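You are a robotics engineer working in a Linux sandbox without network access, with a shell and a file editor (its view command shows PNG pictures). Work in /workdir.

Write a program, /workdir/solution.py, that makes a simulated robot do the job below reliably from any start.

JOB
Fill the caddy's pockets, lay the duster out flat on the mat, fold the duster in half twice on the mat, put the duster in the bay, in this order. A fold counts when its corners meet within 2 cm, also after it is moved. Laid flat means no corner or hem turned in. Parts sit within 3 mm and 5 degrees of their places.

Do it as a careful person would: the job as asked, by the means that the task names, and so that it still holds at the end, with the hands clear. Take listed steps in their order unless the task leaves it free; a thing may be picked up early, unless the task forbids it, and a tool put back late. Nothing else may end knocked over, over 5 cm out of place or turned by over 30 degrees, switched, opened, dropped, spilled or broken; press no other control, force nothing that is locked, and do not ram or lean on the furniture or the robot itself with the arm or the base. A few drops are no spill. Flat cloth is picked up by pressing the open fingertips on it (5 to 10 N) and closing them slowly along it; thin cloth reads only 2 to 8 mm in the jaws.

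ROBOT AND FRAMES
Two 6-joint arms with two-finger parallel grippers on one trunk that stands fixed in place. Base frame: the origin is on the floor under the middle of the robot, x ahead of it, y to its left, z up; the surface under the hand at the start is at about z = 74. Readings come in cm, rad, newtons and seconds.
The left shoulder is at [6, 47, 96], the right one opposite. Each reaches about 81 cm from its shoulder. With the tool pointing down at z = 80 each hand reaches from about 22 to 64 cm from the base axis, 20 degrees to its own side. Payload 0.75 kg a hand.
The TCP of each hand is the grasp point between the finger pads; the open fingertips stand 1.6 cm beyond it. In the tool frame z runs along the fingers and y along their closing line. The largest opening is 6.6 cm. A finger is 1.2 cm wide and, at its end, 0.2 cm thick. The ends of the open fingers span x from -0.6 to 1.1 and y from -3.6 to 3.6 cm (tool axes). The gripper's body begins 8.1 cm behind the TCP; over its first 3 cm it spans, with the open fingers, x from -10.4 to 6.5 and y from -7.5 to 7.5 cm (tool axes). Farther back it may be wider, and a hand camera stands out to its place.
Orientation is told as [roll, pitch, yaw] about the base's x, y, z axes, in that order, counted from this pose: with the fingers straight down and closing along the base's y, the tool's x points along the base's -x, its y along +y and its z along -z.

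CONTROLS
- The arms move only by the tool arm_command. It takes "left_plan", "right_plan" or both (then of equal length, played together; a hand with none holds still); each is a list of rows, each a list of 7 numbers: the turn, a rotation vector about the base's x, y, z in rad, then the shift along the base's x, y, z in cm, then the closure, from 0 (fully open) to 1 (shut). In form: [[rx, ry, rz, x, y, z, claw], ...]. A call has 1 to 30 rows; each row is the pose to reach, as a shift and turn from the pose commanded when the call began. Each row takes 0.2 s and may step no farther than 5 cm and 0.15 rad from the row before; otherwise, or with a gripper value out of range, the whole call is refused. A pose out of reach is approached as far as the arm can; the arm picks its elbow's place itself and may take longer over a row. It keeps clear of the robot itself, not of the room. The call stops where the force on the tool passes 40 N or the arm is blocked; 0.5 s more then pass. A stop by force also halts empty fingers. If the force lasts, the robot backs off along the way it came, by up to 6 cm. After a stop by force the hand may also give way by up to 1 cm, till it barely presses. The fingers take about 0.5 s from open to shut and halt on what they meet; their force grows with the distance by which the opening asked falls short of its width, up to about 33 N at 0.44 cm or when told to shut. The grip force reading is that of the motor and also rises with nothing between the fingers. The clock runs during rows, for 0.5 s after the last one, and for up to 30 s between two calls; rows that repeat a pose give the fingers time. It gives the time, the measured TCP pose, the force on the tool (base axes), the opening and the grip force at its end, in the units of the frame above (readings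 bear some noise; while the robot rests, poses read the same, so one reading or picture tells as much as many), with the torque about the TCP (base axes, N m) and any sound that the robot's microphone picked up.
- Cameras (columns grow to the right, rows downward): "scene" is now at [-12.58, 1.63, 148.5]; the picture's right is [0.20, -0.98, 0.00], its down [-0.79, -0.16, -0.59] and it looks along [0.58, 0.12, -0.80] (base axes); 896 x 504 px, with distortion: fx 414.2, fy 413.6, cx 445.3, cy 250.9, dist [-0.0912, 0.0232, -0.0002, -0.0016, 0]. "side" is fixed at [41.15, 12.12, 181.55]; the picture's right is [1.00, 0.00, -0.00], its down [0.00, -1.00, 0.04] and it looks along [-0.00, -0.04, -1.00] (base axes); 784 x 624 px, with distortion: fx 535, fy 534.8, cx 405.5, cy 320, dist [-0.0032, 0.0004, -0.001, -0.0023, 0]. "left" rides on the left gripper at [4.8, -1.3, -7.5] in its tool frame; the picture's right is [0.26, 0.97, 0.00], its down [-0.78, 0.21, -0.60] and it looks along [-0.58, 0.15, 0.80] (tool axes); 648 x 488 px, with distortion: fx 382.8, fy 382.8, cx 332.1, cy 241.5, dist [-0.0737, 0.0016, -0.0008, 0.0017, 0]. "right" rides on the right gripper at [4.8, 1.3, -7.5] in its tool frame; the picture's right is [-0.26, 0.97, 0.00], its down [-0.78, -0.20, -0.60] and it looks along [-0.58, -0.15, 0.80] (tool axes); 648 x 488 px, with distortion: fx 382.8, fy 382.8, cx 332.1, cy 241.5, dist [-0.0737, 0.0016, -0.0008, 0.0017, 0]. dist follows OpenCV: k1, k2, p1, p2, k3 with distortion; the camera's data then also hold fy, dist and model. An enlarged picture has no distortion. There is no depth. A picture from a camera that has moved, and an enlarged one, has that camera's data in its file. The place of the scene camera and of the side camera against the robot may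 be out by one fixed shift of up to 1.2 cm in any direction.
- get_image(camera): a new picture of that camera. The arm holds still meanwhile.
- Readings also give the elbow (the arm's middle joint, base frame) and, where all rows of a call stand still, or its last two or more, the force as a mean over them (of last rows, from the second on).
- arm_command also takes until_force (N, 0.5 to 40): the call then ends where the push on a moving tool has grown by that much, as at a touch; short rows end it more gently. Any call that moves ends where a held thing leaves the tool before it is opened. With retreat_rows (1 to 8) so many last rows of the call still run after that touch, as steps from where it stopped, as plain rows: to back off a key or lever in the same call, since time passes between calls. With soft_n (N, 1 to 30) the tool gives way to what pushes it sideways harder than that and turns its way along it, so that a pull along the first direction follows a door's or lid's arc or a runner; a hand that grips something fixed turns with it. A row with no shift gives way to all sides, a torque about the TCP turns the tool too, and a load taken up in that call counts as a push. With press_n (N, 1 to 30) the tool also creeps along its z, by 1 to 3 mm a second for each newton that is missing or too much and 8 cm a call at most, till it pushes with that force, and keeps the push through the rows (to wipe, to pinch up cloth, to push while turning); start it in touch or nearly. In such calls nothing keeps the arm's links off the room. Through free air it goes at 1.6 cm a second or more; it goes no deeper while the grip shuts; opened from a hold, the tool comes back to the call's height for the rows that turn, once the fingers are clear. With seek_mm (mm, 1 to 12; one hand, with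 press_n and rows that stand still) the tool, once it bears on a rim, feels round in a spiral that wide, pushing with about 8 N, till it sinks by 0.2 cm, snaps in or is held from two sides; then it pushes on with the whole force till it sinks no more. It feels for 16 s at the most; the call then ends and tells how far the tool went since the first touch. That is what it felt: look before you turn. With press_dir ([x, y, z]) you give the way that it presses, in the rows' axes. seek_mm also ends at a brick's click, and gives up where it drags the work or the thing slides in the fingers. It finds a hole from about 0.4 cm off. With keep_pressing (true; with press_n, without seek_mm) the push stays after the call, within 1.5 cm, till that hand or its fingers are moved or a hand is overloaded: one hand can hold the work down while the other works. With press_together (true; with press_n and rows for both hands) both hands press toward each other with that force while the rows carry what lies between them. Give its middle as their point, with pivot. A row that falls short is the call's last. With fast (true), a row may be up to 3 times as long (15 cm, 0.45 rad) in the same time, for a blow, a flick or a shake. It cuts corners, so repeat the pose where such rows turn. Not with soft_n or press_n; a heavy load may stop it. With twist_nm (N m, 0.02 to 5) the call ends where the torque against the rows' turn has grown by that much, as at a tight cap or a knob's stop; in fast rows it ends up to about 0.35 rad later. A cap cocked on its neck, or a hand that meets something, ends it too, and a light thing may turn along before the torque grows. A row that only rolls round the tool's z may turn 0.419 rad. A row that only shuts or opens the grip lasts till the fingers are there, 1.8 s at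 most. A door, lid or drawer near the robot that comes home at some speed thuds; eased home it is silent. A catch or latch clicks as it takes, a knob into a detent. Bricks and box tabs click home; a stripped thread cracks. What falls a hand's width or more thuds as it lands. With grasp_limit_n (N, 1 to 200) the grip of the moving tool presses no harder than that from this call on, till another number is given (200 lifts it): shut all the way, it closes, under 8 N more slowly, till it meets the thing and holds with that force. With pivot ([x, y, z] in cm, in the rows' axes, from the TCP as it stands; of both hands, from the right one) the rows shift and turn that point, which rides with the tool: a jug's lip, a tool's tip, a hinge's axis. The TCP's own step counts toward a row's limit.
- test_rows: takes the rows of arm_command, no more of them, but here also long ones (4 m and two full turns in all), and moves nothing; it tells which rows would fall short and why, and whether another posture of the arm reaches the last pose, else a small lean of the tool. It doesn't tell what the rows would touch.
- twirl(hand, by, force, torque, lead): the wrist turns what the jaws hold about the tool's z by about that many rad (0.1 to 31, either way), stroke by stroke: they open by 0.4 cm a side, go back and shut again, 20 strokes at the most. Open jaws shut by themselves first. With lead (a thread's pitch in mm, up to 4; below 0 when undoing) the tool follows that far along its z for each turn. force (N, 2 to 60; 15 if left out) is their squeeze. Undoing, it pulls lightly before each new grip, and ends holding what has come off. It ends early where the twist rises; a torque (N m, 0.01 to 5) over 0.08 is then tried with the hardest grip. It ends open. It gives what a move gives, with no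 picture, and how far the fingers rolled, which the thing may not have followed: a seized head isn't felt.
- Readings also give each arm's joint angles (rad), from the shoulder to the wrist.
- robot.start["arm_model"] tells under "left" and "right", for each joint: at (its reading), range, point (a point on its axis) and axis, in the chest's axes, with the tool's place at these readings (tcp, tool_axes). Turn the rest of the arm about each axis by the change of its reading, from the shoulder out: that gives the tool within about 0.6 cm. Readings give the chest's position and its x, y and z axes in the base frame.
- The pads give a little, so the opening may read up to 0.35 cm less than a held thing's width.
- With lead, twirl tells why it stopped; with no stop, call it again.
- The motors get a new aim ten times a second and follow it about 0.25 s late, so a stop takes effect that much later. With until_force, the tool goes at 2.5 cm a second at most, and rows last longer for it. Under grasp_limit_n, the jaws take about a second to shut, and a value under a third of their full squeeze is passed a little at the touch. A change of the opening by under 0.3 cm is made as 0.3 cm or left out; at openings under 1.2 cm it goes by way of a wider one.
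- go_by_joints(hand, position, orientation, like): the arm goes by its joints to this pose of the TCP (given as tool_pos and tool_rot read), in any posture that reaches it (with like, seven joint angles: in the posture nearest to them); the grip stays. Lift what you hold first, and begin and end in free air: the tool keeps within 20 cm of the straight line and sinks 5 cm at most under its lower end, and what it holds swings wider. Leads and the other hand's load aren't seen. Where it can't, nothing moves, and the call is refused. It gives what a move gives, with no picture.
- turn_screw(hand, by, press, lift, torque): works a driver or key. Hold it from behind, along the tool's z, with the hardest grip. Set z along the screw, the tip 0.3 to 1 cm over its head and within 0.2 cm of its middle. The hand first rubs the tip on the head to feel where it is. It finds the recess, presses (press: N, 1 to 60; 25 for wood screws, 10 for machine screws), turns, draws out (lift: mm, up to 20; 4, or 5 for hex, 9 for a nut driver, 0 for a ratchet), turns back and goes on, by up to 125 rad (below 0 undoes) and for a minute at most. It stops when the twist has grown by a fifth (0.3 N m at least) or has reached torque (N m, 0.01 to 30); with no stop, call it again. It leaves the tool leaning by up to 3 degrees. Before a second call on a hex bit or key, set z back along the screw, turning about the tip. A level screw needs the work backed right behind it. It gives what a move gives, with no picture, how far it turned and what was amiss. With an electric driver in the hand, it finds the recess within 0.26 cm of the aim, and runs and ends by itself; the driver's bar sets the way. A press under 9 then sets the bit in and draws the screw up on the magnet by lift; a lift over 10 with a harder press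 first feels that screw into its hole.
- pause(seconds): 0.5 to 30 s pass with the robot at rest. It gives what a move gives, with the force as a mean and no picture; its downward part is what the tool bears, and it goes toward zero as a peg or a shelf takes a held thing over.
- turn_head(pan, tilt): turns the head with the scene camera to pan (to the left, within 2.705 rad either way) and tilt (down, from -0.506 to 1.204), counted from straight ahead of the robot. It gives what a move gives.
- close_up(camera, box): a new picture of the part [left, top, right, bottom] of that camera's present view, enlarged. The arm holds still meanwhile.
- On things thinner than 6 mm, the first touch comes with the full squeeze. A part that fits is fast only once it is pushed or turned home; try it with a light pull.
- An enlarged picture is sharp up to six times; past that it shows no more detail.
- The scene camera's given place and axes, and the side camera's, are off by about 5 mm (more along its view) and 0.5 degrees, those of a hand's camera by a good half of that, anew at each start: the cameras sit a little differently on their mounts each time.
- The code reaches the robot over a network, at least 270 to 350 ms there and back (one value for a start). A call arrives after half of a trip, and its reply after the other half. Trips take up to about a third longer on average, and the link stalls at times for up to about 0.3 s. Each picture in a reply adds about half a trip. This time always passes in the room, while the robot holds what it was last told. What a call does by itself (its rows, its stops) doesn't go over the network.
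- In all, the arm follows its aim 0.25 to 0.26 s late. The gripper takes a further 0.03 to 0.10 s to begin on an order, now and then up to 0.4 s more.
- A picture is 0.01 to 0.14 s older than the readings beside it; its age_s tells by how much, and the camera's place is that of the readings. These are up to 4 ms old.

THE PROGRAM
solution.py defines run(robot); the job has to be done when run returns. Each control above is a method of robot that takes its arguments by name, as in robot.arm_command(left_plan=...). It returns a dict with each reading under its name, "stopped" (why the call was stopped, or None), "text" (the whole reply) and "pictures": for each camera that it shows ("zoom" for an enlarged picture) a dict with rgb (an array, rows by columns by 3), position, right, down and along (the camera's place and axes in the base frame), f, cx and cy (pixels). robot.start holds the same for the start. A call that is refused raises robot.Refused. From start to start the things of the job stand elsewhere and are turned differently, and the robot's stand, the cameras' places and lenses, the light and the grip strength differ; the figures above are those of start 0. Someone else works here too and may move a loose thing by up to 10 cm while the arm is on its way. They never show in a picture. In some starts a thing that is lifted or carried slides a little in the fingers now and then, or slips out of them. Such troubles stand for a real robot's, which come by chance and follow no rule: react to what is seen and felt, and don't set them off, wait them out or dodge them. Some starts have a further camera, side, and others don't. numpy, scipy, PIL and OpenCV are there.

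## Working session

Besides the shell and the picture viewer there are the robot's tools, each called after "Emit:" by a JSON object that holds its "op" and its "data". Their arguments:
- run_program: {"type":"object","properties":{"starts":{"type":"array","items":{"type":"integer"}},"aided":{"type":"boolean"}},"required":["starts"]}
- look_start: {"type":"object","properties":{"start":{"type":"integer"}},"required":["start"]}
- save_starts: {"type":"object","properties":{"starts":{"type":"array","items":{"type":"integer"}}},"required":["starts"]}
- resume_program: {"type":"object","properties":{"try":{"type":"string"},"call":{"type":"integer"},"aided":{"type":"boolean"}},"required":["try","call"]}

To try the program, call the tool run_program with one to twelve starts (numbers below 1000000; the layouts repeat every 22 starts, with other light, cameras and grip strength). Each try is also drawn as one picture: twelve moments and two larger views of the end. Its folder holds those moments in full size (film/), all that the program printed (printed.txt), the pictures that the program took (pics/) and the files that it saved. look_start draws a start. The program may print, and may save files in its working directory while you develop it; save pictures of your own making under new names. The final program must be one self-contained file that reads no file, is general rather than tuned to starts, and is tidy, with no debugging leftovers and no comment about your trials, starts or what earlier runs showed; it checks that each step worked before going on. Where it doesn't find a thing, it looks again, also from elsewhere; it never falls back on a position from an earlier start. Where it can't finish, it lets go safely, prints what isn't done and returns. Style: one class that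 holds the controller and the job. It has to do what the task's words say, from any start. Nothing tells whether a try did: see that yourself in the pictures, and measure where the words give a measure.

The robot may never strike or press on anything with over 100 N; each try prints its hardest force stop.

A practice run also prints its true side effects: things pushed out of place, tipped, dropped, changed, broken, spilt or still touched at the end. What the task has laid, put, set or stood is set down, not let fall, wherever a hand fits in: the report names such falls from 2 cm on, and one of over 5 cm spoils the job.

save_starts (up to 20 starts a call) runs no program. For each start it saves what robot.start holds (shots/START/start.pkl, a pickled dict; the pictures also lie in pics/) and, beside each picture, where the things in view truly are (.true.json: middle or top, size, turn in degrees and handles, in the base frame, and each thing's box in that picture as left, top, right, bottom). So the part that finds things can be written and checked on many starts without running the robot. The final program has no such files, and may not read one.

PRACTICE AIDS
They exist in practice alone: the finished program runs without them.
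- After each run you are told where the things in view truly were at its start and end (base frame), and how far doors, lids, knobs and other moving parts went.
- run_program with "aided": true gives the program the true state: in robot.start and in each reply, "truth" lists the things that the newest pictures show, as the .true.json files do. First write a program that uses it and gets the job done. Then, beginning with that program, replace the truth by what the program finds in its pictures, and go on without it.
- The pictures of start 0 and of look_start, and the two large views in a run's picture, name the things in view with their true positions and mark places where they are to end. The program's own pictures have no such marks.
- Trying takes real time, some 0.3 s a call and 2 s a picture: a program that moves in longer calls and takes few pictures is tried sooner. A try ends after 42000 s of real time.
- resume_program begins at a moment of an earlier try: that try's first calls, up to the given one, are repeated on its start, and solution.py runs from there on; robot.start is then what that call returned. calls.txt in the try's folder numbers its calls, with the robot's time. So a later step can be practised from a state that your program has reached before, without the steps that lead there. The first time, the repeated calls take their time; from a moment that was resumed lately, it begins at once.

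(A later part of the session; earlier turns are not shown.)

```bash
cd /workdir; for n in 6 7 8 9 10 11 12 13 14 15 16 19; do echo "== $n"; grep -E "FOLD|ERR|NUDGE|STOW|no |tent|span|Error|File|dragged|STOPPED" runs/050_start$n/log.txt | sed -E 's/^\[([0-9]+)\|[^]]*\]/\1/; s/  +/ /g' | cut -c1-140; done
```

```text
== 6
208 FOLD1 (0, 1.1)
221 ERR held1 0.00 [-2.3 -0.01 0. ] [-0.6 0.1 -1.3] top 4.4
228 ERR held1 1.10 [-0.1 -1. -0.2] [-0.8 -0.9 -0.9] top 5.1
232 ERR fold1 [ 0. -0.9 -0.1] [-0.6 -0.9 -1.2] top 1.8
232 NUDGE 2.5
236 dragged [-0.05 -1.07 -0.16] [-0.92 -1.03 -0.15]
237 ERR nudging [ 0.1 -0.9 -0.4] [-0.6 -0.7 -1. ] top 1.7
239 ERR nudged [ 0. -0.8 -0.1] [-0.6 -0.9 -1.3] top 1.7
239 FOLD2 T 8 (1.1, 0.8)
248 tent lower 24.0 upper 23.6 hem x [9.58 9.59 9.35 9.75]
260 ERR hang max 6.2 top 16.3 | in-bot [ 1.4 -0.1 -0.8] | in-top [ 6. 0.32 -0.8 ] | top [6.2 0.32 0.4 ]
260 span 11.1 of 12.4
265 STOPPED stopped in row 11 (left hand): the arm was blocked (hand on the other arm); the commanded pose is now the measured one
267 STOPPED stopped in row 5 (left hand): the arm was blocked (hand on the other arm); the commanded pose is now the measured one
269 ERR held2 1.10 max 5.1 top 11.6 | in-bot [ 4.6 -0.19 0. ] | in-top [4.8 1.81 0. ] | top [3.19 3.01 0.8 ]
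280 ERR held2 0.80 max 9.3 top 9.9 | in-bot [8.09 2.02 0. ] | in-top [8.79 2.92 0.1 ] | top [7.49 4.22 1.4 ]
285 ERR fold2 max 9.1 top 4.1 | in-bot [7.9 1.72 0. ] | in-top [8.69 2.62 0.1 ] | top [7.69 3.72 1.1 ]
== 7
31 STOPPED stopped in row 7 (left hand): the held thing left the tool; the commanded pose is now the measured one
161 STOPPED stopped in row 9 (left hand): the held thing left the tool; the commanded pose is now the measured one
258 STOPPED stopped in row 3 (left hand): the held thing left the tool; the commanded pose is now the measured one
== 8
143 FOLD1 (1.1,)
155 ERR held1 1.10 [-1.98 -1.92 -0.3 ] [ 0.62 -1.59 -2.3 ] top 5.0
159 ERR fold1 [-2.08 -1.93 -0.3 ] [ 0.62 -1.59 -2.3 ] top 2.5
159 NUDGE 2.5
163 dragged [-2.26 -1.73 -0.39] [-0.15 -1.46 -0.62]
164 ERR nudging [-1.48 -1.92 -1.5 ] [ 0.62 -1.59 -2.3 ] top 2.5
166 ERR nudged [-1.57 -2.12 -1.1 ] [ 0.82 -1.59 -2.5 ] top 2.6
166 FOLD2 P 5 (0, 1.1)
176 tent lower 25.5 upper 25.9 hem x [10.61 10.32 11.04 9.34]
185 ERR hang max 8.9 top 18.1 | in-bot [ 4.4 -0.15 0.4 ] | in-top [ 4.9 -0.04 -2.5 ] | top [ 8.43 -2.3 1.6 ]
185 span 13.1 of 12.8
193 ERR held2 0.00 max 4.1 top 5.8 | in-bot [ 0.81 -0.59 0.3 ] | in-top [ 4.01 -0.95 0.1 ] | top [ 1.21 -1.19 2.7 ]
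202 ERR held2 1.10 max 4.6 top 13.0 | in-bot [ 0.92 -1.29 1. ] | in-top [ 2.72 -1.67 1. ] | top [ 1.54 -3.08 3. ]
203 STOPPED stopped in row 2 (left hand): the arm was blocked (hand on the other arm); the commanded pose is now the measured one
205 STOPPED stopped in row 2 (left hand): the arm was blocked (arm near the other arm); the commanded pose is now the measured one
207 ERR fold2 max 4.0 top 2.9 | in-bot [ 0.4 -0.4 0.6] | in-top [ 2.51 -0.97 0.3 ] | top [-0.48 -2.01 2.8 ]
207 STOW side (0, 0.8)
219 ERR scooped max 4.0 top 2.9 | in-bot [ 0.42 -0.37 0.6 ] | in-top [ 2.56 -0.84 0.3 ] | top [-0.38 -2.03 2.8 ]
== 9
21 STOPPED stopped in row 9 (right hand): the held thing left the tool; the commanded pose is now the measured one
72 FOLD1 (0.85,)
82 STOPPED stopped in row 4 (right hand): the held thing left the tool; the commanded pose is now the measured one
87 ERR held1 0.85 [-0.1 -1.2 0. ] [-4.31 -2.49 -0.1 ] top 3.9
90 ERR fold1 [-0.1 -1.2 0. ] [-4.31 -2.49 -0.1 ] top 3.8
141 FOLD1 (1.1,)
153 ERR held1 1.10 [-0.9 -0.6 0. ] [-0.6 -0.3 -0.4] top 4.8
156 ERR fold1 [-0.8 -0.6 0. ] [-0.5 -0.3 -0.6] top 1.9
156 NUDGE 2.5
160 dragged [-0.46 -0.18 -0.68] [-0.52 -0.3 -0.49]
161 ERR nudging [-0.8 -0.6 -0.2] [-0.5 -0.3 -0.9] top 1.9
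163 ERR nudged [-0.8 -0.5 0. ] [-0.6 -0.4 -0.6] top 1.7
163 FOLD2 T 5 (0.8, 1.1)
172 tent lower 26.7 upper 26.5 hem x [ 9.84 10.05 9.94 9.74]
181 ERR hang max 9.6 top 18.6 | in-bot [ 5.29 -3.42 -1.8 ] | in-top [ 8.69 -2.43 -1.5 ] | top [ 8.79 -3.93 -0.6 ]
181 span 11.3 of 11.8
192 ERR held2 0.80 max 4.2 top 11.3 | in-bot [ 2.59 -3.31 0. ] | in-top [ 2.59 -2.41 0.1 ] | top [ 2.49 -3.21 0.7 ]
197 STOPPED stopped in row 16 (right hand): the force on the tool passed its limit at 49 N (the readings are from after the stop) (hand on t
199 STOPPED stopped in row 3 (right hand): the arm was blocked (hand on the other arm); the commanded pose is now the measured one
201 ERR held2 1.10 max 3.2 top 12.7 | in-bot [ 1.8 -0.01 0.5 ] | in-top [1.8 0.19 0.9 ] | top [2.4 0.19 2.1 ]
204 ERR fold2 max 2.4 top 2.4 | in-bot [ 1.1 -1.3 0. ] | in-top [ 1.6 -1.11 0. ] | top [ 2. -1.31 0.1 ]
204 STOW arc (0, 0.8)
211 ERR scooped max 2.0 top 4.2 | in-bot [ 1.53 -0.41 0. ] | in-top [2. 0.02 0. ] | top [ 2.02 -0.28 0.1 ]
215 ERR held3 0.00 max 1.9 top 4.1 | in-bot [ 1.4 -0.5 0. ] | in-top [ 1.9 -0.21 0. ] | top [ 1.7 -0.41 0.3 ]
218 ERR held3 0.80 max 1.8 top 4.7 | in-bot [ 1.4 -0.5 0. ] | in-top [ 1.8 -0.31 0. ] | top [ 1.4 -0.7 0.3]
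222 ERR moved max 1.8 top 2.3 | in-bot [ 1.4 -0.5 0. ] | in-top [ 1.8 -0.31 0. ] | top [ 1.3 -0.6 0.3]
227 STOPPED stopped in row 10 (right hand): the held thing left the tool; the commanded pose is now the measured one
256 FOLD1 (0.85,)
269 ERR held1 0.85 [-0.39 2.8 0.5 ] [-0.8 -1.1 0. ] top 3.3
272 ERR fold1 [-0.39 2.6 0.7 ] [-0.7 -1. 0. ] top 2.2
272 NUDGE 5
276 dragged [-1.03 2.22 -0.33] [-1.14 -0.74 -0.26]
277 ERR nudging [ 0.6 -0.3 -0.1] [-0.2 -0.5 -0.1] top 1.2
279 ERR nudged [ 0.7 -0.4 -0.1] [-0.2 -0.5 -0.1] top 1.3
279 FOLD2 T 8 (1.1, 0.8)
288 tent lower 22.9 upper 22.6 hem x [ 9.79 10.31 10.51 8.99]
300 ERR hang max 7.6 top 16.3 | in-bot [-1.49 3.31 0. ] | in-top [5.91 1.68 0. ] | top [ 4.9 -0.02 0. ]
300 span 11.5 of 12.5
301 STOPPED stopped in row 4 (right hand): the held thing left the tool; the commanded pose is now the measured one
313 ERR held2 1.10 max 10.2 top 14.7 | in-bot [-4.49 4.22 0. ] | in-top [4.03 9.39 0.2 ] | top [5.02 6.58 0. ]
317 ERR fold2 max 10.2 top 4.7 | in-bot [-3.69 3.81 0. ] | in-top [4.63 9.08 0.2 ] | top [5.62 6.28 0. ]
== 10
21 STOPPED stopped in row 9 (left hand): the held thing left the tool; the commanded pose is now the measured one
76 STOPPED stopped in row 13 (right hand): the held thing left the tool; the commanded pose is now the measured one
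109 STOPPED stopped in row 3 (right hand): the force on the tool passed its limit at 57 N (the readings are from after the stop); the comman
== 11
20 STOPPED stopped in row 10 (right hand): the held thing left the tool; the commanded pose is now the measured one
126 STOPPED stopped in row 9 (left hand): the held thing left the tool; the commanded pose is now the measured one
179 STOPPED stopped in row 7 (right hand): the held thing left the tool; the commanded pose is now the measured one
192 STOPPED stopped in row 9 (right hand): the held thing left the tool; the commanded pose is now the measured one
== 12
140 FOLD1 (0.85,)
153 ERR held1 0.85 [-1.21 0.79 0.1 ] [-0.8 -0.41 -0.2 ] top 3.0
158 ERR fold1 [-1.31 0.89 0.1 ] [-0.8 -0.41 -0.2 ] top 1.9
158 NUDGE 5
162 dragged [-1.7 0.74 -0.35] [-1.36 -0.11 -0.43]
163 ERR nudging [-1.2 0.69 0.1 ] [-0.5 -0.1 -0.1] top 2.0
165 ERR nudged [-1.1 0.69 0.1 ] [-0.6 -0.3 0. ] top 2.0
165 FOLD2 S 0 (0.8, 1.1)
181 ERR hang max 14.5 top 16.2 | in-bot [-3.54 -9.12 -3.7 ] | in-top [ 8.36 -9.75 -3.8 ] | top [ 8.31 -1.45 -0.6 ]
181 span 10.9 of 12.1
189 ERR held2 0.00 max 19.0 top 3.9 | in-bot [ 4.06 -9.17 0. ] | in-top [ 10.1 -16.03 0. ] | top [ 6.72 -2.76 0. ]
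193 ERR fold2 max 19.1 top 3.2 | in-bot [ 5.06 -8.57 0. ] | in-top [ 11.7 -15.12 0. ] | top [ 7.12 -2.75 0. ]
== 13
21 STOPPED stopped in row 10 (left hand): the held thing left the tool; the commanded pose is now the measured one
39 STOPPED stopped in row 9 (right hand): the held thing left the tool; the commanded pose is now the measured one
113 FOLD1 (0.85,)
126 ERR held1 0.85 [ 0.19 1.2 -0.2 ] [-0.09 -0.8 -0.6 ] top 3.2
129 ERR fold1 [-0.11 1.1 -0.1 ] [-0.09 -0.8 -0.5 ] top 1.7
129 NUDGE 2.5
133 dragged [-0.64 0.77 -0.36] [-0.68 -0.51 -0.35]
134 ERR nudging [ 0.4 0.4 -0.7] [ 0.1 -0.6 -0.3] top 1.2
136 ERR nudged [ 0.5 0.1 -0.6] [ 0.2 -0.3 -0.4] top 1.2
136 FOLD2 S 0 (0.8, 1.1)
152 ERR hang max 10.7 top 16.4 | in-bot [ 0.5 0.3 -0.6] | in-top [ 9.59 0.86 -4.7 ] | top [10.2 0.17 -2.5 ]
152 span 12.8 of 12.8
160 ERR held2 0.00 max 10.6 top 4.1 | in-bot [1.9 0.31 0. ] | in-top [10.18 2.87 0.1 ] | top [9.98 2.47 0.5 ]
164 ERR fold2 max 10.6 top 2.7 | in-bot [1.9 0.41 0. ] | in-top [10.18 2.97 0.1 ] | top [9.98 2.57 0.5 ]
169 STOPPED stopped in row 10 (right hand): the held thing left the tool; the commanded pose is now the measured one
203 FOLD1 (1.1,)
215 ERR held1 1.10 [ 0.4 0.2 -1.3] [-0.9 -0.21 0. ] top 4.8
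218 ERR fold1 [ 0.3 0.2 -1.3] [-0.5 -0.1 -0.1] top 1.5
218 NUDGE 5
222 dragged [-0.07 0.03 -0.26] [-0.61 -0.01 -0.39]
223 ERR nudging [ 0.4 0.3 -1.3] [-0.4 -0.1 -0.1] top 1.5
225 ERR nudged [ 0.3 0.3 -1.3] [-0.4 -0.2 -0.1] top 1.5
225 FOLD2 T 5 (1.1, 0.8)
239 tent lower 25.7 upper 25.4 hem x [ 6.19 12.46 12.66 6. ]
251 ERR hang max 5.1 top 17.1 | in-bot [ 0.59 1.7 -0.6 ] | in-top [-0.43 4.2 0.1 ] | top [1.57 4.61 1.6 ]
251 span 12.2 of 12.8
260 ERR held2 1.10 max 5.6 top 12.5 | in-bot [0.7 0.6 0. ] | in-top [-1.24 5.49 0. ] | top [-1.13 5.19 1.6 ]
265 STOPPED stopped in row 26 (right hand): the arm was blocked (hand on the other arm); the commanded pose is now the measured one
267 STOPPED stopped in row 6 (right hand): the arm was blocked (hand on the other arm); the commanded pose is now the measured one
269 STOPPED stopped in row 6 (right hand): the arm was blocked (hand on the other arm); the commanded pose is now the measured one
271 ERR held2 0.80 max 3.4 top 12.3 | in-bot [-0.4 0.7 -0.8] | in-top [-2.19 -2.11 -1.5 ] | top [-2.4 -0.22 -0.1 ]
272 STOPPED stopped in row 6 (left hand): the arm was blocked (hand on the other arm); the commanded pose is now the measured one
276 ERR fold2 max 5.3 top 1.9 | in-bot [0.7 0.4 0.4] | in-top [-1.33 4.69 0.5 ] | top [-2.23 4.49 1.7 ]
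== 14
50 FOLD1 (0, 1.1)
63 ERR held1 0.00 [-1.2 0.4 -0.1] [-1.8 -0. -0.1] top 4.1
70 ERR held1 1.10 [-1.1 0.6 -0.2] [-1. 0.3 -0.1] top 5.0
74 ERR fold1 [-0.9 0.5 -0.2] [-0.8 0.3 -0.2] top 1.9
74 NUDGE 2.5
78 dragged [-0.96 0.57 -0.29] [-0.86 0.22 -0.08]
79 ERR nudging [-0.9 0.6 -0.3] [-0.6 0.5 -0.2] top 1.7
81 ERR nudged [-0.8 0.5 -0.2] [-0.6 0.4 -0.2] top 1.6
81 FOLD2 T 5 (1.1, 0.8)
90 tent lower 27.3 upper 26.9 hem x [11.74 11.44 9.72 10.12]
100 ERR hang max 4.0 top 18.3 | in-bot [ 1.9 0.1 -0.4] | in-top [ 1.6 -1.6 -1.2] | top [ 3.8 -0.1 -1.1]
100 span 12.9 of 12.6
105 STOPPED stopped in row 16 (left hand): the arm was blocked (hand on the other arm); the commanded pose is now the measured one
107 STOPPED stopped in row 1 (left hand): the arm was blocked (hand on the other arm); the commanded pose is now the measured one
109 ERR held2 1.10 max 2.2 top 12.0 | in-bot [ 0.9 -0.1 0. ] | in-top [ 1.2 -1. 0.4] | top [ 1.9 -0.9 0.6]
114 STOPPED stopped in row 27 (left hand): the arm was blocked (hand on the other arm); the commanded pose is now the measured one
116 STOPPED stopped in row 6 (left hand): the arm was blocked (hand on the other arm); the commanded pose is now the measured one
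118 STOPPED stopped in row 6 (left hand): the arm was blocked (hand on the other arm); the commanded pose is now the measured one
120 ERR held2 0.80 max 7.4 top 12.9 | in-bot [-0.1 -4.6 -1. ] | in-top [-0.8 -5.2 -1.3] | top [-1.79 -7.1 -0.7 ]
121 STOPPED stopped in row 6 (left hand): the arm was blocked (hand on the other arm); the commanded pose is now the measured one
123 STOPPED stopped in row 1 (left hand): the arm was blocked (hand on the other arm); the commanded pose is now the measured one
 File "/workdir/dev/dbg.py", line 80, in run
 File "/workdir/dev/x4.py", line 205, in main
 File "/workdir/dev/x4.py", line 194, in cycle
 File "/workdir/dev/job.py", line 1714, in see_shape
 File "/workdir/dev/x3.py", line 18, in see_duster
 File "/workdir/dev/full.py", line 4, in see_duster
 File "/workdir/dev/cl3.py", line 23, in see_duster
AttributeError: 'NoneType' object has no attribute 'outline'
== 15
83 STOPPED stopped in row 4 (right hand): the force on the tool passed its limit at 40 N (the readings are from after the stop); the command
== 16
189 FOLD1 (1.1,)
202 ERR held1 1.10 [-1.39 -0.53 -0.1 ] [-1.19 -0.62 0.4 ] top 6.3
205 ERR fold1 [-1.29 -0.52 -0.1 ] [-1.09 -0.52 0.6 ] top 2.0
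205 NUDGE 5
209 dragged [-1.14 -0.44 -0.32] [-1.07 -0.58 -0.34]
210 ERR nudging [-1.19 -0.62 -0.1 ] [-1.29 -0.62 0.6 ] top 2.0
212 ERR nudged [-1.29 -0.52 -0.2 ] [-1.19 -0.52 0.7 ] top 2.0
212 FOLD2 T 8 (0, 1.1)
221 tent lower 23.6 upper 22.9 hem x [7.09 6.69 8.54 9.43]
230 ERR hang max 4.8 top 20.1 | in-bot [ 1.42 -0.87 -0.2 ] | in-top [ 3.26 2.36 -1.2 ] | top [ 1.74 -2.07 -0.3 ]
230 span 9.8 of 11.6
238 ERR held2 0.00 max 6.5 top 9.1 | in-bot [ 1.26 -3.28 0. ] | in-top [4.05 2.48 0.9 ] | top [ 4.64 -1.81 0. ]
243 STOPPED stopped in row 16 (left hand): the held thing left the tool; the commanded pose is now the measured one
247 ERR held2 1.10 max 5.0 top 12.1 | in-bot [0.48 1.11 0.8 ] | in-top [ 1.42 -0.77 -3.7 ] | top [ 1.81 -0.47 -1.9 ]
250 ERR fold2 max 7.4 top 2.6 | in-bot [0.3 0.21 0.3 ] | in-top [ 0.76 7.32 -0.2 ] | top [1.46 7.13 0. ]
== 19
104 STOPPED stopped in row 4 (left hand): the held thing left the tool; the commanded pose is now the measured one
```

```bash
cd /workdir; cat dev/ps.py dev/st2.py dev/states.py dev/crep.py; python3 dev/ps.py 050 6 14:81-112 9:163-222 2>&1 | tail -3
```

```text
"sheet of raw pictures: ps.py NNN cols start:a-b[:cams] ..."
import sys; sys.path.insert(0,'/workdir/dev')
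from dbg import *
num=sys.argv[1]; cols=int(sys.argv[2]); w=1680//cols; h=w*3//4; ims=[]
for k in sys.argv[3:]:
    k,sel,*cams=k.split(':'); a,b=map(int,sel.split('-'))
    for e in loadlog(f'{num}_start{k}'):
        if a<=e['n']<=b and (not cams or e['cam'][0] in cams[0] or e['tag'] in cams[0].split(',')):
            im=cv2.imread(e['file']); f=min(w/im.shape[1],h/im.shape[0]); im=cv2.resize(im,None,fx=f,fy=f,interpolation=cv2.INTER_AREA)[:h,:w]
            t=np.zeros((h,w,3),np.uint8); t[:im.shape[0],:im.shape[1]]=im
            for c,th in(((0,0,0),3),((255,255,255),1)): cv2.putText(t,f"{k} n{e['n']} {e['cam'][0]} {e['tag']}",(3,14),0,.5,c,th)
            ims.append(t)
ims+=[np.zeros((h,w,3),np.uint8)]*(-len(ims)%cols)
cv2.imwrite('/workdir/v/s.png',np.vstack([np.hstack(ims[i:i+cols]) for i in range(0,len(ims),cols)]))
import sys; sys.path.insert(0,'/workdir/dev')
from states import *
num=sys.argv[1]; cols=int(sys.argv[2]); n=1680//cols; ims=[]
for k in sys.argv[3:]:
    k,_,sel=k.partition(':'); E=[e for e in loadlog(f'{num}_start{k}') if e['tag']=='duster']
    if sel: a,b=map(int,sel.split('-')); E=[e for e in E if a<=e['n']<=b]
    t=[tile(e,n,n/46,k) for e in E]; ims+=t
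    if not sel: ims+=[np.zeros((n,n,3),np.uint8)]*(-len(ims)%cols)
ims+=[np.zeros((n,n,3),np.uint8)]*(-len(ims)%cols)
cv2.imwrite('/workdir/v/s.png',np.vstack([np.hstack(ims[i:i+cols]) for i in range(0,len(ims),cols)]))
import sys,glob; sys.path.insert(0,'/workdir/dev')
from dbg import *
def tile(e,n=250,s=4.6,label=''):
    v=getview(e); d=find_duster(v,square(e["mat"].centre,[25,62])); c=d.centre if d else e['mat'].centre; g=(np.arange(n)-n/2)/s
    P=np.stack(np.broadcast_arrays(c[0]-g[:,None],c[1]-g[None,:],74.2),-1)
    im=np.nan_to_num(sample(cv2.GaussianBlur(v.rgb,(0,0),1.),project(v,P))).astype(np.uint8)[:,:,::-1].copy()
    px=lambda q:(int(n/2-(q[1]-c[1])*s),int(n/2-(q[0]-c[0])*s))
    if 'duster' in e['truth']:
        for k,q in enumerate(totable(e,e['truth']['duster']['own_corners'])):
            p=px(on_level(v,project(v,np.array(q)),.2)); cv2.circle(im,p,2,(0,0,255),-1); cv2.putText(im,str(k),p,0,.4,(0,0,255),1)
    if d:
        for t in outline_tips(d,e.get('laid')): cv2.circle(im,px(t.spot),int(1+8*t.odds),(255,255,255),1)
    pl=e.get('plan',{})
    for h,col in((L,(255,0,0)),(R_,(255,0,255))):
        if h in pl: cv2.line(im,px(pl[h]+2.25*pl[h+'y']),px(pl[h]-2.25*pl[h+'y']),col,2)
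    cv2.putText(im,f"{label} n{e['n']} {d.area/858 if d else 0:.2f}",(3,14),0,.45,(0,0,0),3); cv2.putText(im,f"{label} n{e['n']} {d.area/858 if d else 0:.2f}",(3,14),0,.45,(255,255,255),1)
    return im
if __name__=='__main__':
    num=sys.argv[1] if sys.argv[1]!='last' else os.path.basename(sorted(glob.glob('/workdir/runs/*'))[-1])[:3]
    cols=int(sys.argv[2]); n=1680//cols; rows=[]; a=int(sys.argv[3]) if len(sys.argv)>3 else 0
    for run in sorted(glob.glob(f'/workdir/runs/{num}*')):
        run=os.path.basename(run); ims=[tile(e,n,n/50,run[9:]) for e in [e for e in loadlog(run) if e['tag']=='duster'][a:a+cols]]
        rows.append(np.hstack(ims+[np.zeros((n,n,3),np.uint8)]*(cols-len(ims))))
    cv2.imwrite('/workdir/v/s.png',np.vstack(rows))
import sys,glob,re
for r in sorted(glob.glob(f'/workdir/runs/{sys.argv[1]}*'),key=lambda r:int(r.split('start')[1])):
    L=open(r+'/log.txt').read().split('\n'); out=[]
    for l in L:
        h,_,t=l.partition('] '); t=t.strip(); n=h[1:].split('|')[0]
        if t.startswith('LOOK'): out.append(f"{n}:{t.split()[1][-3:] if t.split()[1][0]=='0' else '1.0'}")
        elif t.startswith('TRAIL'): out.append('T'+t.split()[1][0])
        elif t.startswith('SPREAD'): w=t.split(); out.append(('+' if float(w[1])>0 else '-')+('M' if w[2]=='True' else 'r')+(w[3] if len(w)>3 else ''))
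        elif t.startswith(('FOLD','SCOOP','TURNOUT')): out.append(t.split()[0])
        elif t.startswith(('STOWED','STOPPED','SHORT','DONE')): out.append('{'+t[:30]+'}'+(h.split('|')[3] if t.startswith('DONE') else ''))
        elif not l.startswith('[') and l: out.append('\n'+l[:160])
    print(r.split('_')[-1],' '.join(out))
```

View /workdir/v/s.png

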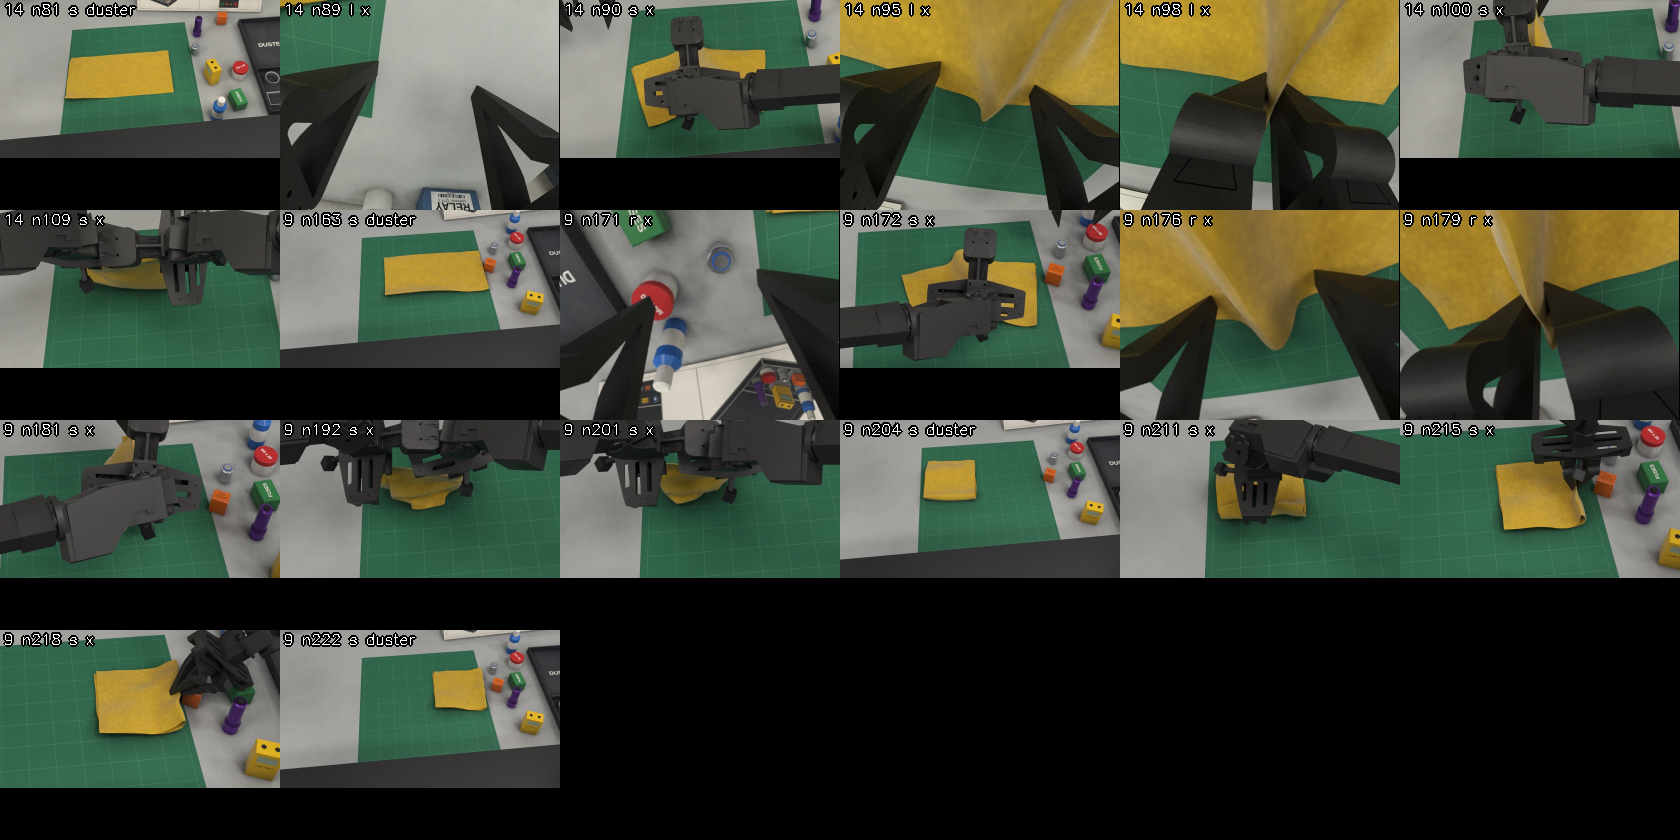

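```bash
cd /workdir; ls; ls dev src; wc -l src/*.py dev/x*.py; python3 dev/crep.py 050 | head -100
```

```text
cache
dev
pics
runs
shots
solution.py
src
start0
v
dev:
__pycache__
build.py
byv.py
cal.pkl
cl.py
cl2.py
cl3.py
corner.py
crep.py
dbg.py
ear.py
f1tab.py
f_old.py
fake.py
full.py
job.py
last.py
lib.py
multi.py
pa.py
pick.py
ps.py
pv.py
rep.py
sheet.py
st2.py
states.py
t1.py
t10.py
t11.py
t12.py
t13.py
t14.py
t15.py
t16.py
t17.py
t18.py
t19.py
t2.py
t20.py
t21.py
t22.py
t23.py
t24.py
t25.py
t26.py
t27.py
t28.py
t29.py
t3.py
t30.py
t31.py
t32.py
t4.py
t5.py
t6.py
t7.py
t8.py
t9.py
tipdata.py
vis0.py
x1.py
x2.py
x3.py
x4.py

src:
a_geom.py
b_cloth.py
c_parts.py
d_ctrl.py
e_caddy.py
f_duster.py
   393 src/a_geom.py
   140 src/b_cloth.py
   322 src/c_parts.py
   202 src/d_ctrl.py
   295 src/e_caddy.py
   459 src/f_duster.py
    93 dev/x1.py
   134 dev/x2.py
   107 dev/x3.py
   205 dev/x4.py
  2350 total
start6 3:.27 Tl 16:.34 -r0 34:.55 45:.53 +r0 61:.90 -r0 76:.91 -r0 92:.94 101:.97 -r0 118:.96 134:1.0 143:1.0 -r0 160:.85 175:.88 +MM 194:1.0 208:1.0 FOLD1 232:.51 239:.51 FOLD2 {STOPPED stopped in row 11 (lef} {STOPPED stopped in row 5 (left} 285:.13 286:.13 Tl 316:.17 +r0 333:.38
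start7 3:.25 Tl 27:.29 {STOPPED stopped in row 7 (left} +r0 46:.50 -r0 64:.92 -M0 81:.88 +MM 99:.89 -MK 115:.87 126:.85 135:.86 +r0 152:.79 {STOPPED stopped in row 9 (left} -r0 178:.87 +M0 196:.92 205:.86 -r0 221:.84 -r0 236:.87 +r0 253:.86 {STOPPED stopped in row 3 (left} 263:.85 -MM 280:.88
start8 3:.23 Tl 16:.32 +r0 34:.63 -MM 54:.94 -MK 73:.98 82:.98 +r0 99:1.0 108:1.0 +r0 123:.88 -r0 143:1.0 FOLD1 159:.51 166:.52 FOLD2 {STOPPED stopped in row 2 (left} {STOPPED stopped in row 2 (left} 207:.24 222:.26 +r0 239:.86 249:.85 -r0 266:.92 281:.95 +MK 299:.95 307:.95 -r0 322:.84
start9 3:.30 Tl 17:.45 {STOPPED stopped in row 9 (righ} +r0 38:.75 -r0 53:.97 -MM 72:1.0 FOLD1 {STOPPED stopped in row 4 (righ} 90:.47 91:.47 101:.46 +r0 117:.91 126:.91 -r0 141:.99 FOLD1 156:.48 163:.49 FOLD2 {STOPPED stopped in row 16 (rig} {STOPPED stopped in row 3 (righ} 204:.26 222:.26 223:.26 {STOPPED stopped in row 10 (rig} +r0 241:.69 -r0 256:.97 FOLD1 272:.51 279:.51 FOLD2 {STOPPED stopped in row 4 (righ} 317:.27 318:.27
start10 3:.23 Tl 17:.33 {STOPPED stopped in row 9 (left} -r0 36:.39 +r0 53:.49 -r0 70:.49 +r0 {STOPPED stopped in row 13 (rig} 85:.29 -r0 106:.67 {STOPPED stopped in row 3 (righ} +r0 135:.82 -r0 153:.87 -r0 170:.91 +r0 188:.94 -r0 203:.91 -MK 220:.84 -r0 242:.79
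start11 3:.26 Tl 16:.30 {STOPPED stopped in row 10 (rig} +r0 39:.45 -r0 57:.46 77:.45 -r0 105:.31 Tl 122:.29 {STOPPED stopped in row 9 (left} -r0 143:.67 154:.65 +r0 170:.93 -MK {STOPPED stopped in row 7 (righ} 188:.35 {STOPPED stopped in row 9 (righ} -r0 210:.61
start12 3:.27 Tl 17:.35 -r0 33:.41 +r0 54:.48 -r0 76:.46 -r0 95:.85 106:.94 +r0 124:.97 -MM 140:1.0 FOLD1 158:.48 165:.49 FOLD2 193:.35 194:.35 +r0 216:.52 -r0 236:.68 +r0 252:.98
start13 3:.24 Tl 17:.30 {STOPPED stopped in row 10 (lef} +r0 35:.39 {STOPPED stopped in row 9 (righ} -r0 63:.47 +r0 80:.94 94:.96 -r0 113:.99 FOLD1 129:.51 136:.51 FOLD2 164:.31 165:.31 {STOPPED stopped in row 10 (rig} +r0 185:.55 -M0 203:1.0 FOLD1 218:.53 225:.53 FOLD2 {STOPPED stopped in row 26 (rig} {STOPPED stopped in row 6 (righ} {STOPPED stopped in row 6 (righ} {STOPPED stopped in row 6 (left} 276:.10 277:.10 Tl 310:.10
start14 3:.21 Tl 16:.36 -r0 32:.57 +MM 50:1.0 FOLD1 74:.49 81:.52 FOLD2 {STOPPED stopped in row 16 (lef} {STOPPED stopped in row 1 (left} {STOPPED stopped in row 27 (lef} {STOPPED stopped in row 6 (left} {STOPPED stopped in row 6 (left} {STOPPED stopped in row 6 (left} {STOPPED stopped in row 1 (left} 
Traceback (most recent call last): 
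  File "/workdir/dev/dbg.py", line 80, in run 
    try: body(j) 
         ~~~~^^^ 
  File "/workdir/dev/x4.py", line 205, in main 
    config(j,start_no()); setup(j); j.cycle() 
                                    ~~~~~~~^^ 
  File "/workdir/dev/x4.py", line 194, in cycle 
    shape=s.see_shape(); s.err4('fold2',np.array([1,0])) 
  File "/workdir/dev/job.py", line 1714, in see_shape 
    duster = self.see_duster() 
  File "/workdir/dev/x3.py", line 18, in see_duster 
    d=super().see_duster(); q=fit_quad(d.outline); s.note('  quad',q.sides,q.blunt,'stray %.2f bow %.2f skew %.2f'%(q.stray,q.bow,q.skew)); return d 
  File "/workdir/dev/full.py", line 4, in see_duster 
    s.tag='x'; d=super().see_duster(); s.tag='x'; return d 
                 ~~~~~~~~~~~~~~~~~~^^ 
  File "/workdir/dev/cl3.py", line 23, in see_duster 
    r=fit_rectangle(d.outline); t=s.truth.get('duster'); x='' 
                    ^^^^^^^^^ 
AttributeError: 'NoneType' object has no attribute 'outline'
start15 3:.24 Tl 16:.33 +r0 38:.71 47:.71 -r0 63:.94 -r0 80:.95 {STOPPED stopped in row 4 (righ} 102:.95 117:1.0 +r0 134:.93 143:.90 -r0 159:.98 179:.98 -r0 202:.82 +MM 220:.97 239:.94 253:.98 264:.95 -r0 279:.93 -r0 296:1.0
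start16 3:.25 Tl 16:.32 +r0 37:.86 -MK 59:.81 70:.76 +r0 87:.98 101:1.0 115:1.0 -MK 133:.99 144:.98 -r0 162:.97 171:.97 +MK 189:.99 FOLD1 205:.48 212:.48 FOLD2 {STOPPED stopped in row 16 (lef} 250:.29 251:.29 +r0 274:.46 -r0 291:.84
start19 3:.26 Tl 17:.32 +r0 36:.85 45:.84 53:.85 -MK 68:.96 83:1.0 98:1.0 -MM {STOPPED stopped in row 4 (left} 115:.35 135:.34 Tr 148:.29 +r0 166:.60 -r0 183:.86 198:.90 207:.90 -r0 224:.87 239:.87 253:.87 -r0 271:.83 +r0 289:.83 -r0 308:.98
```

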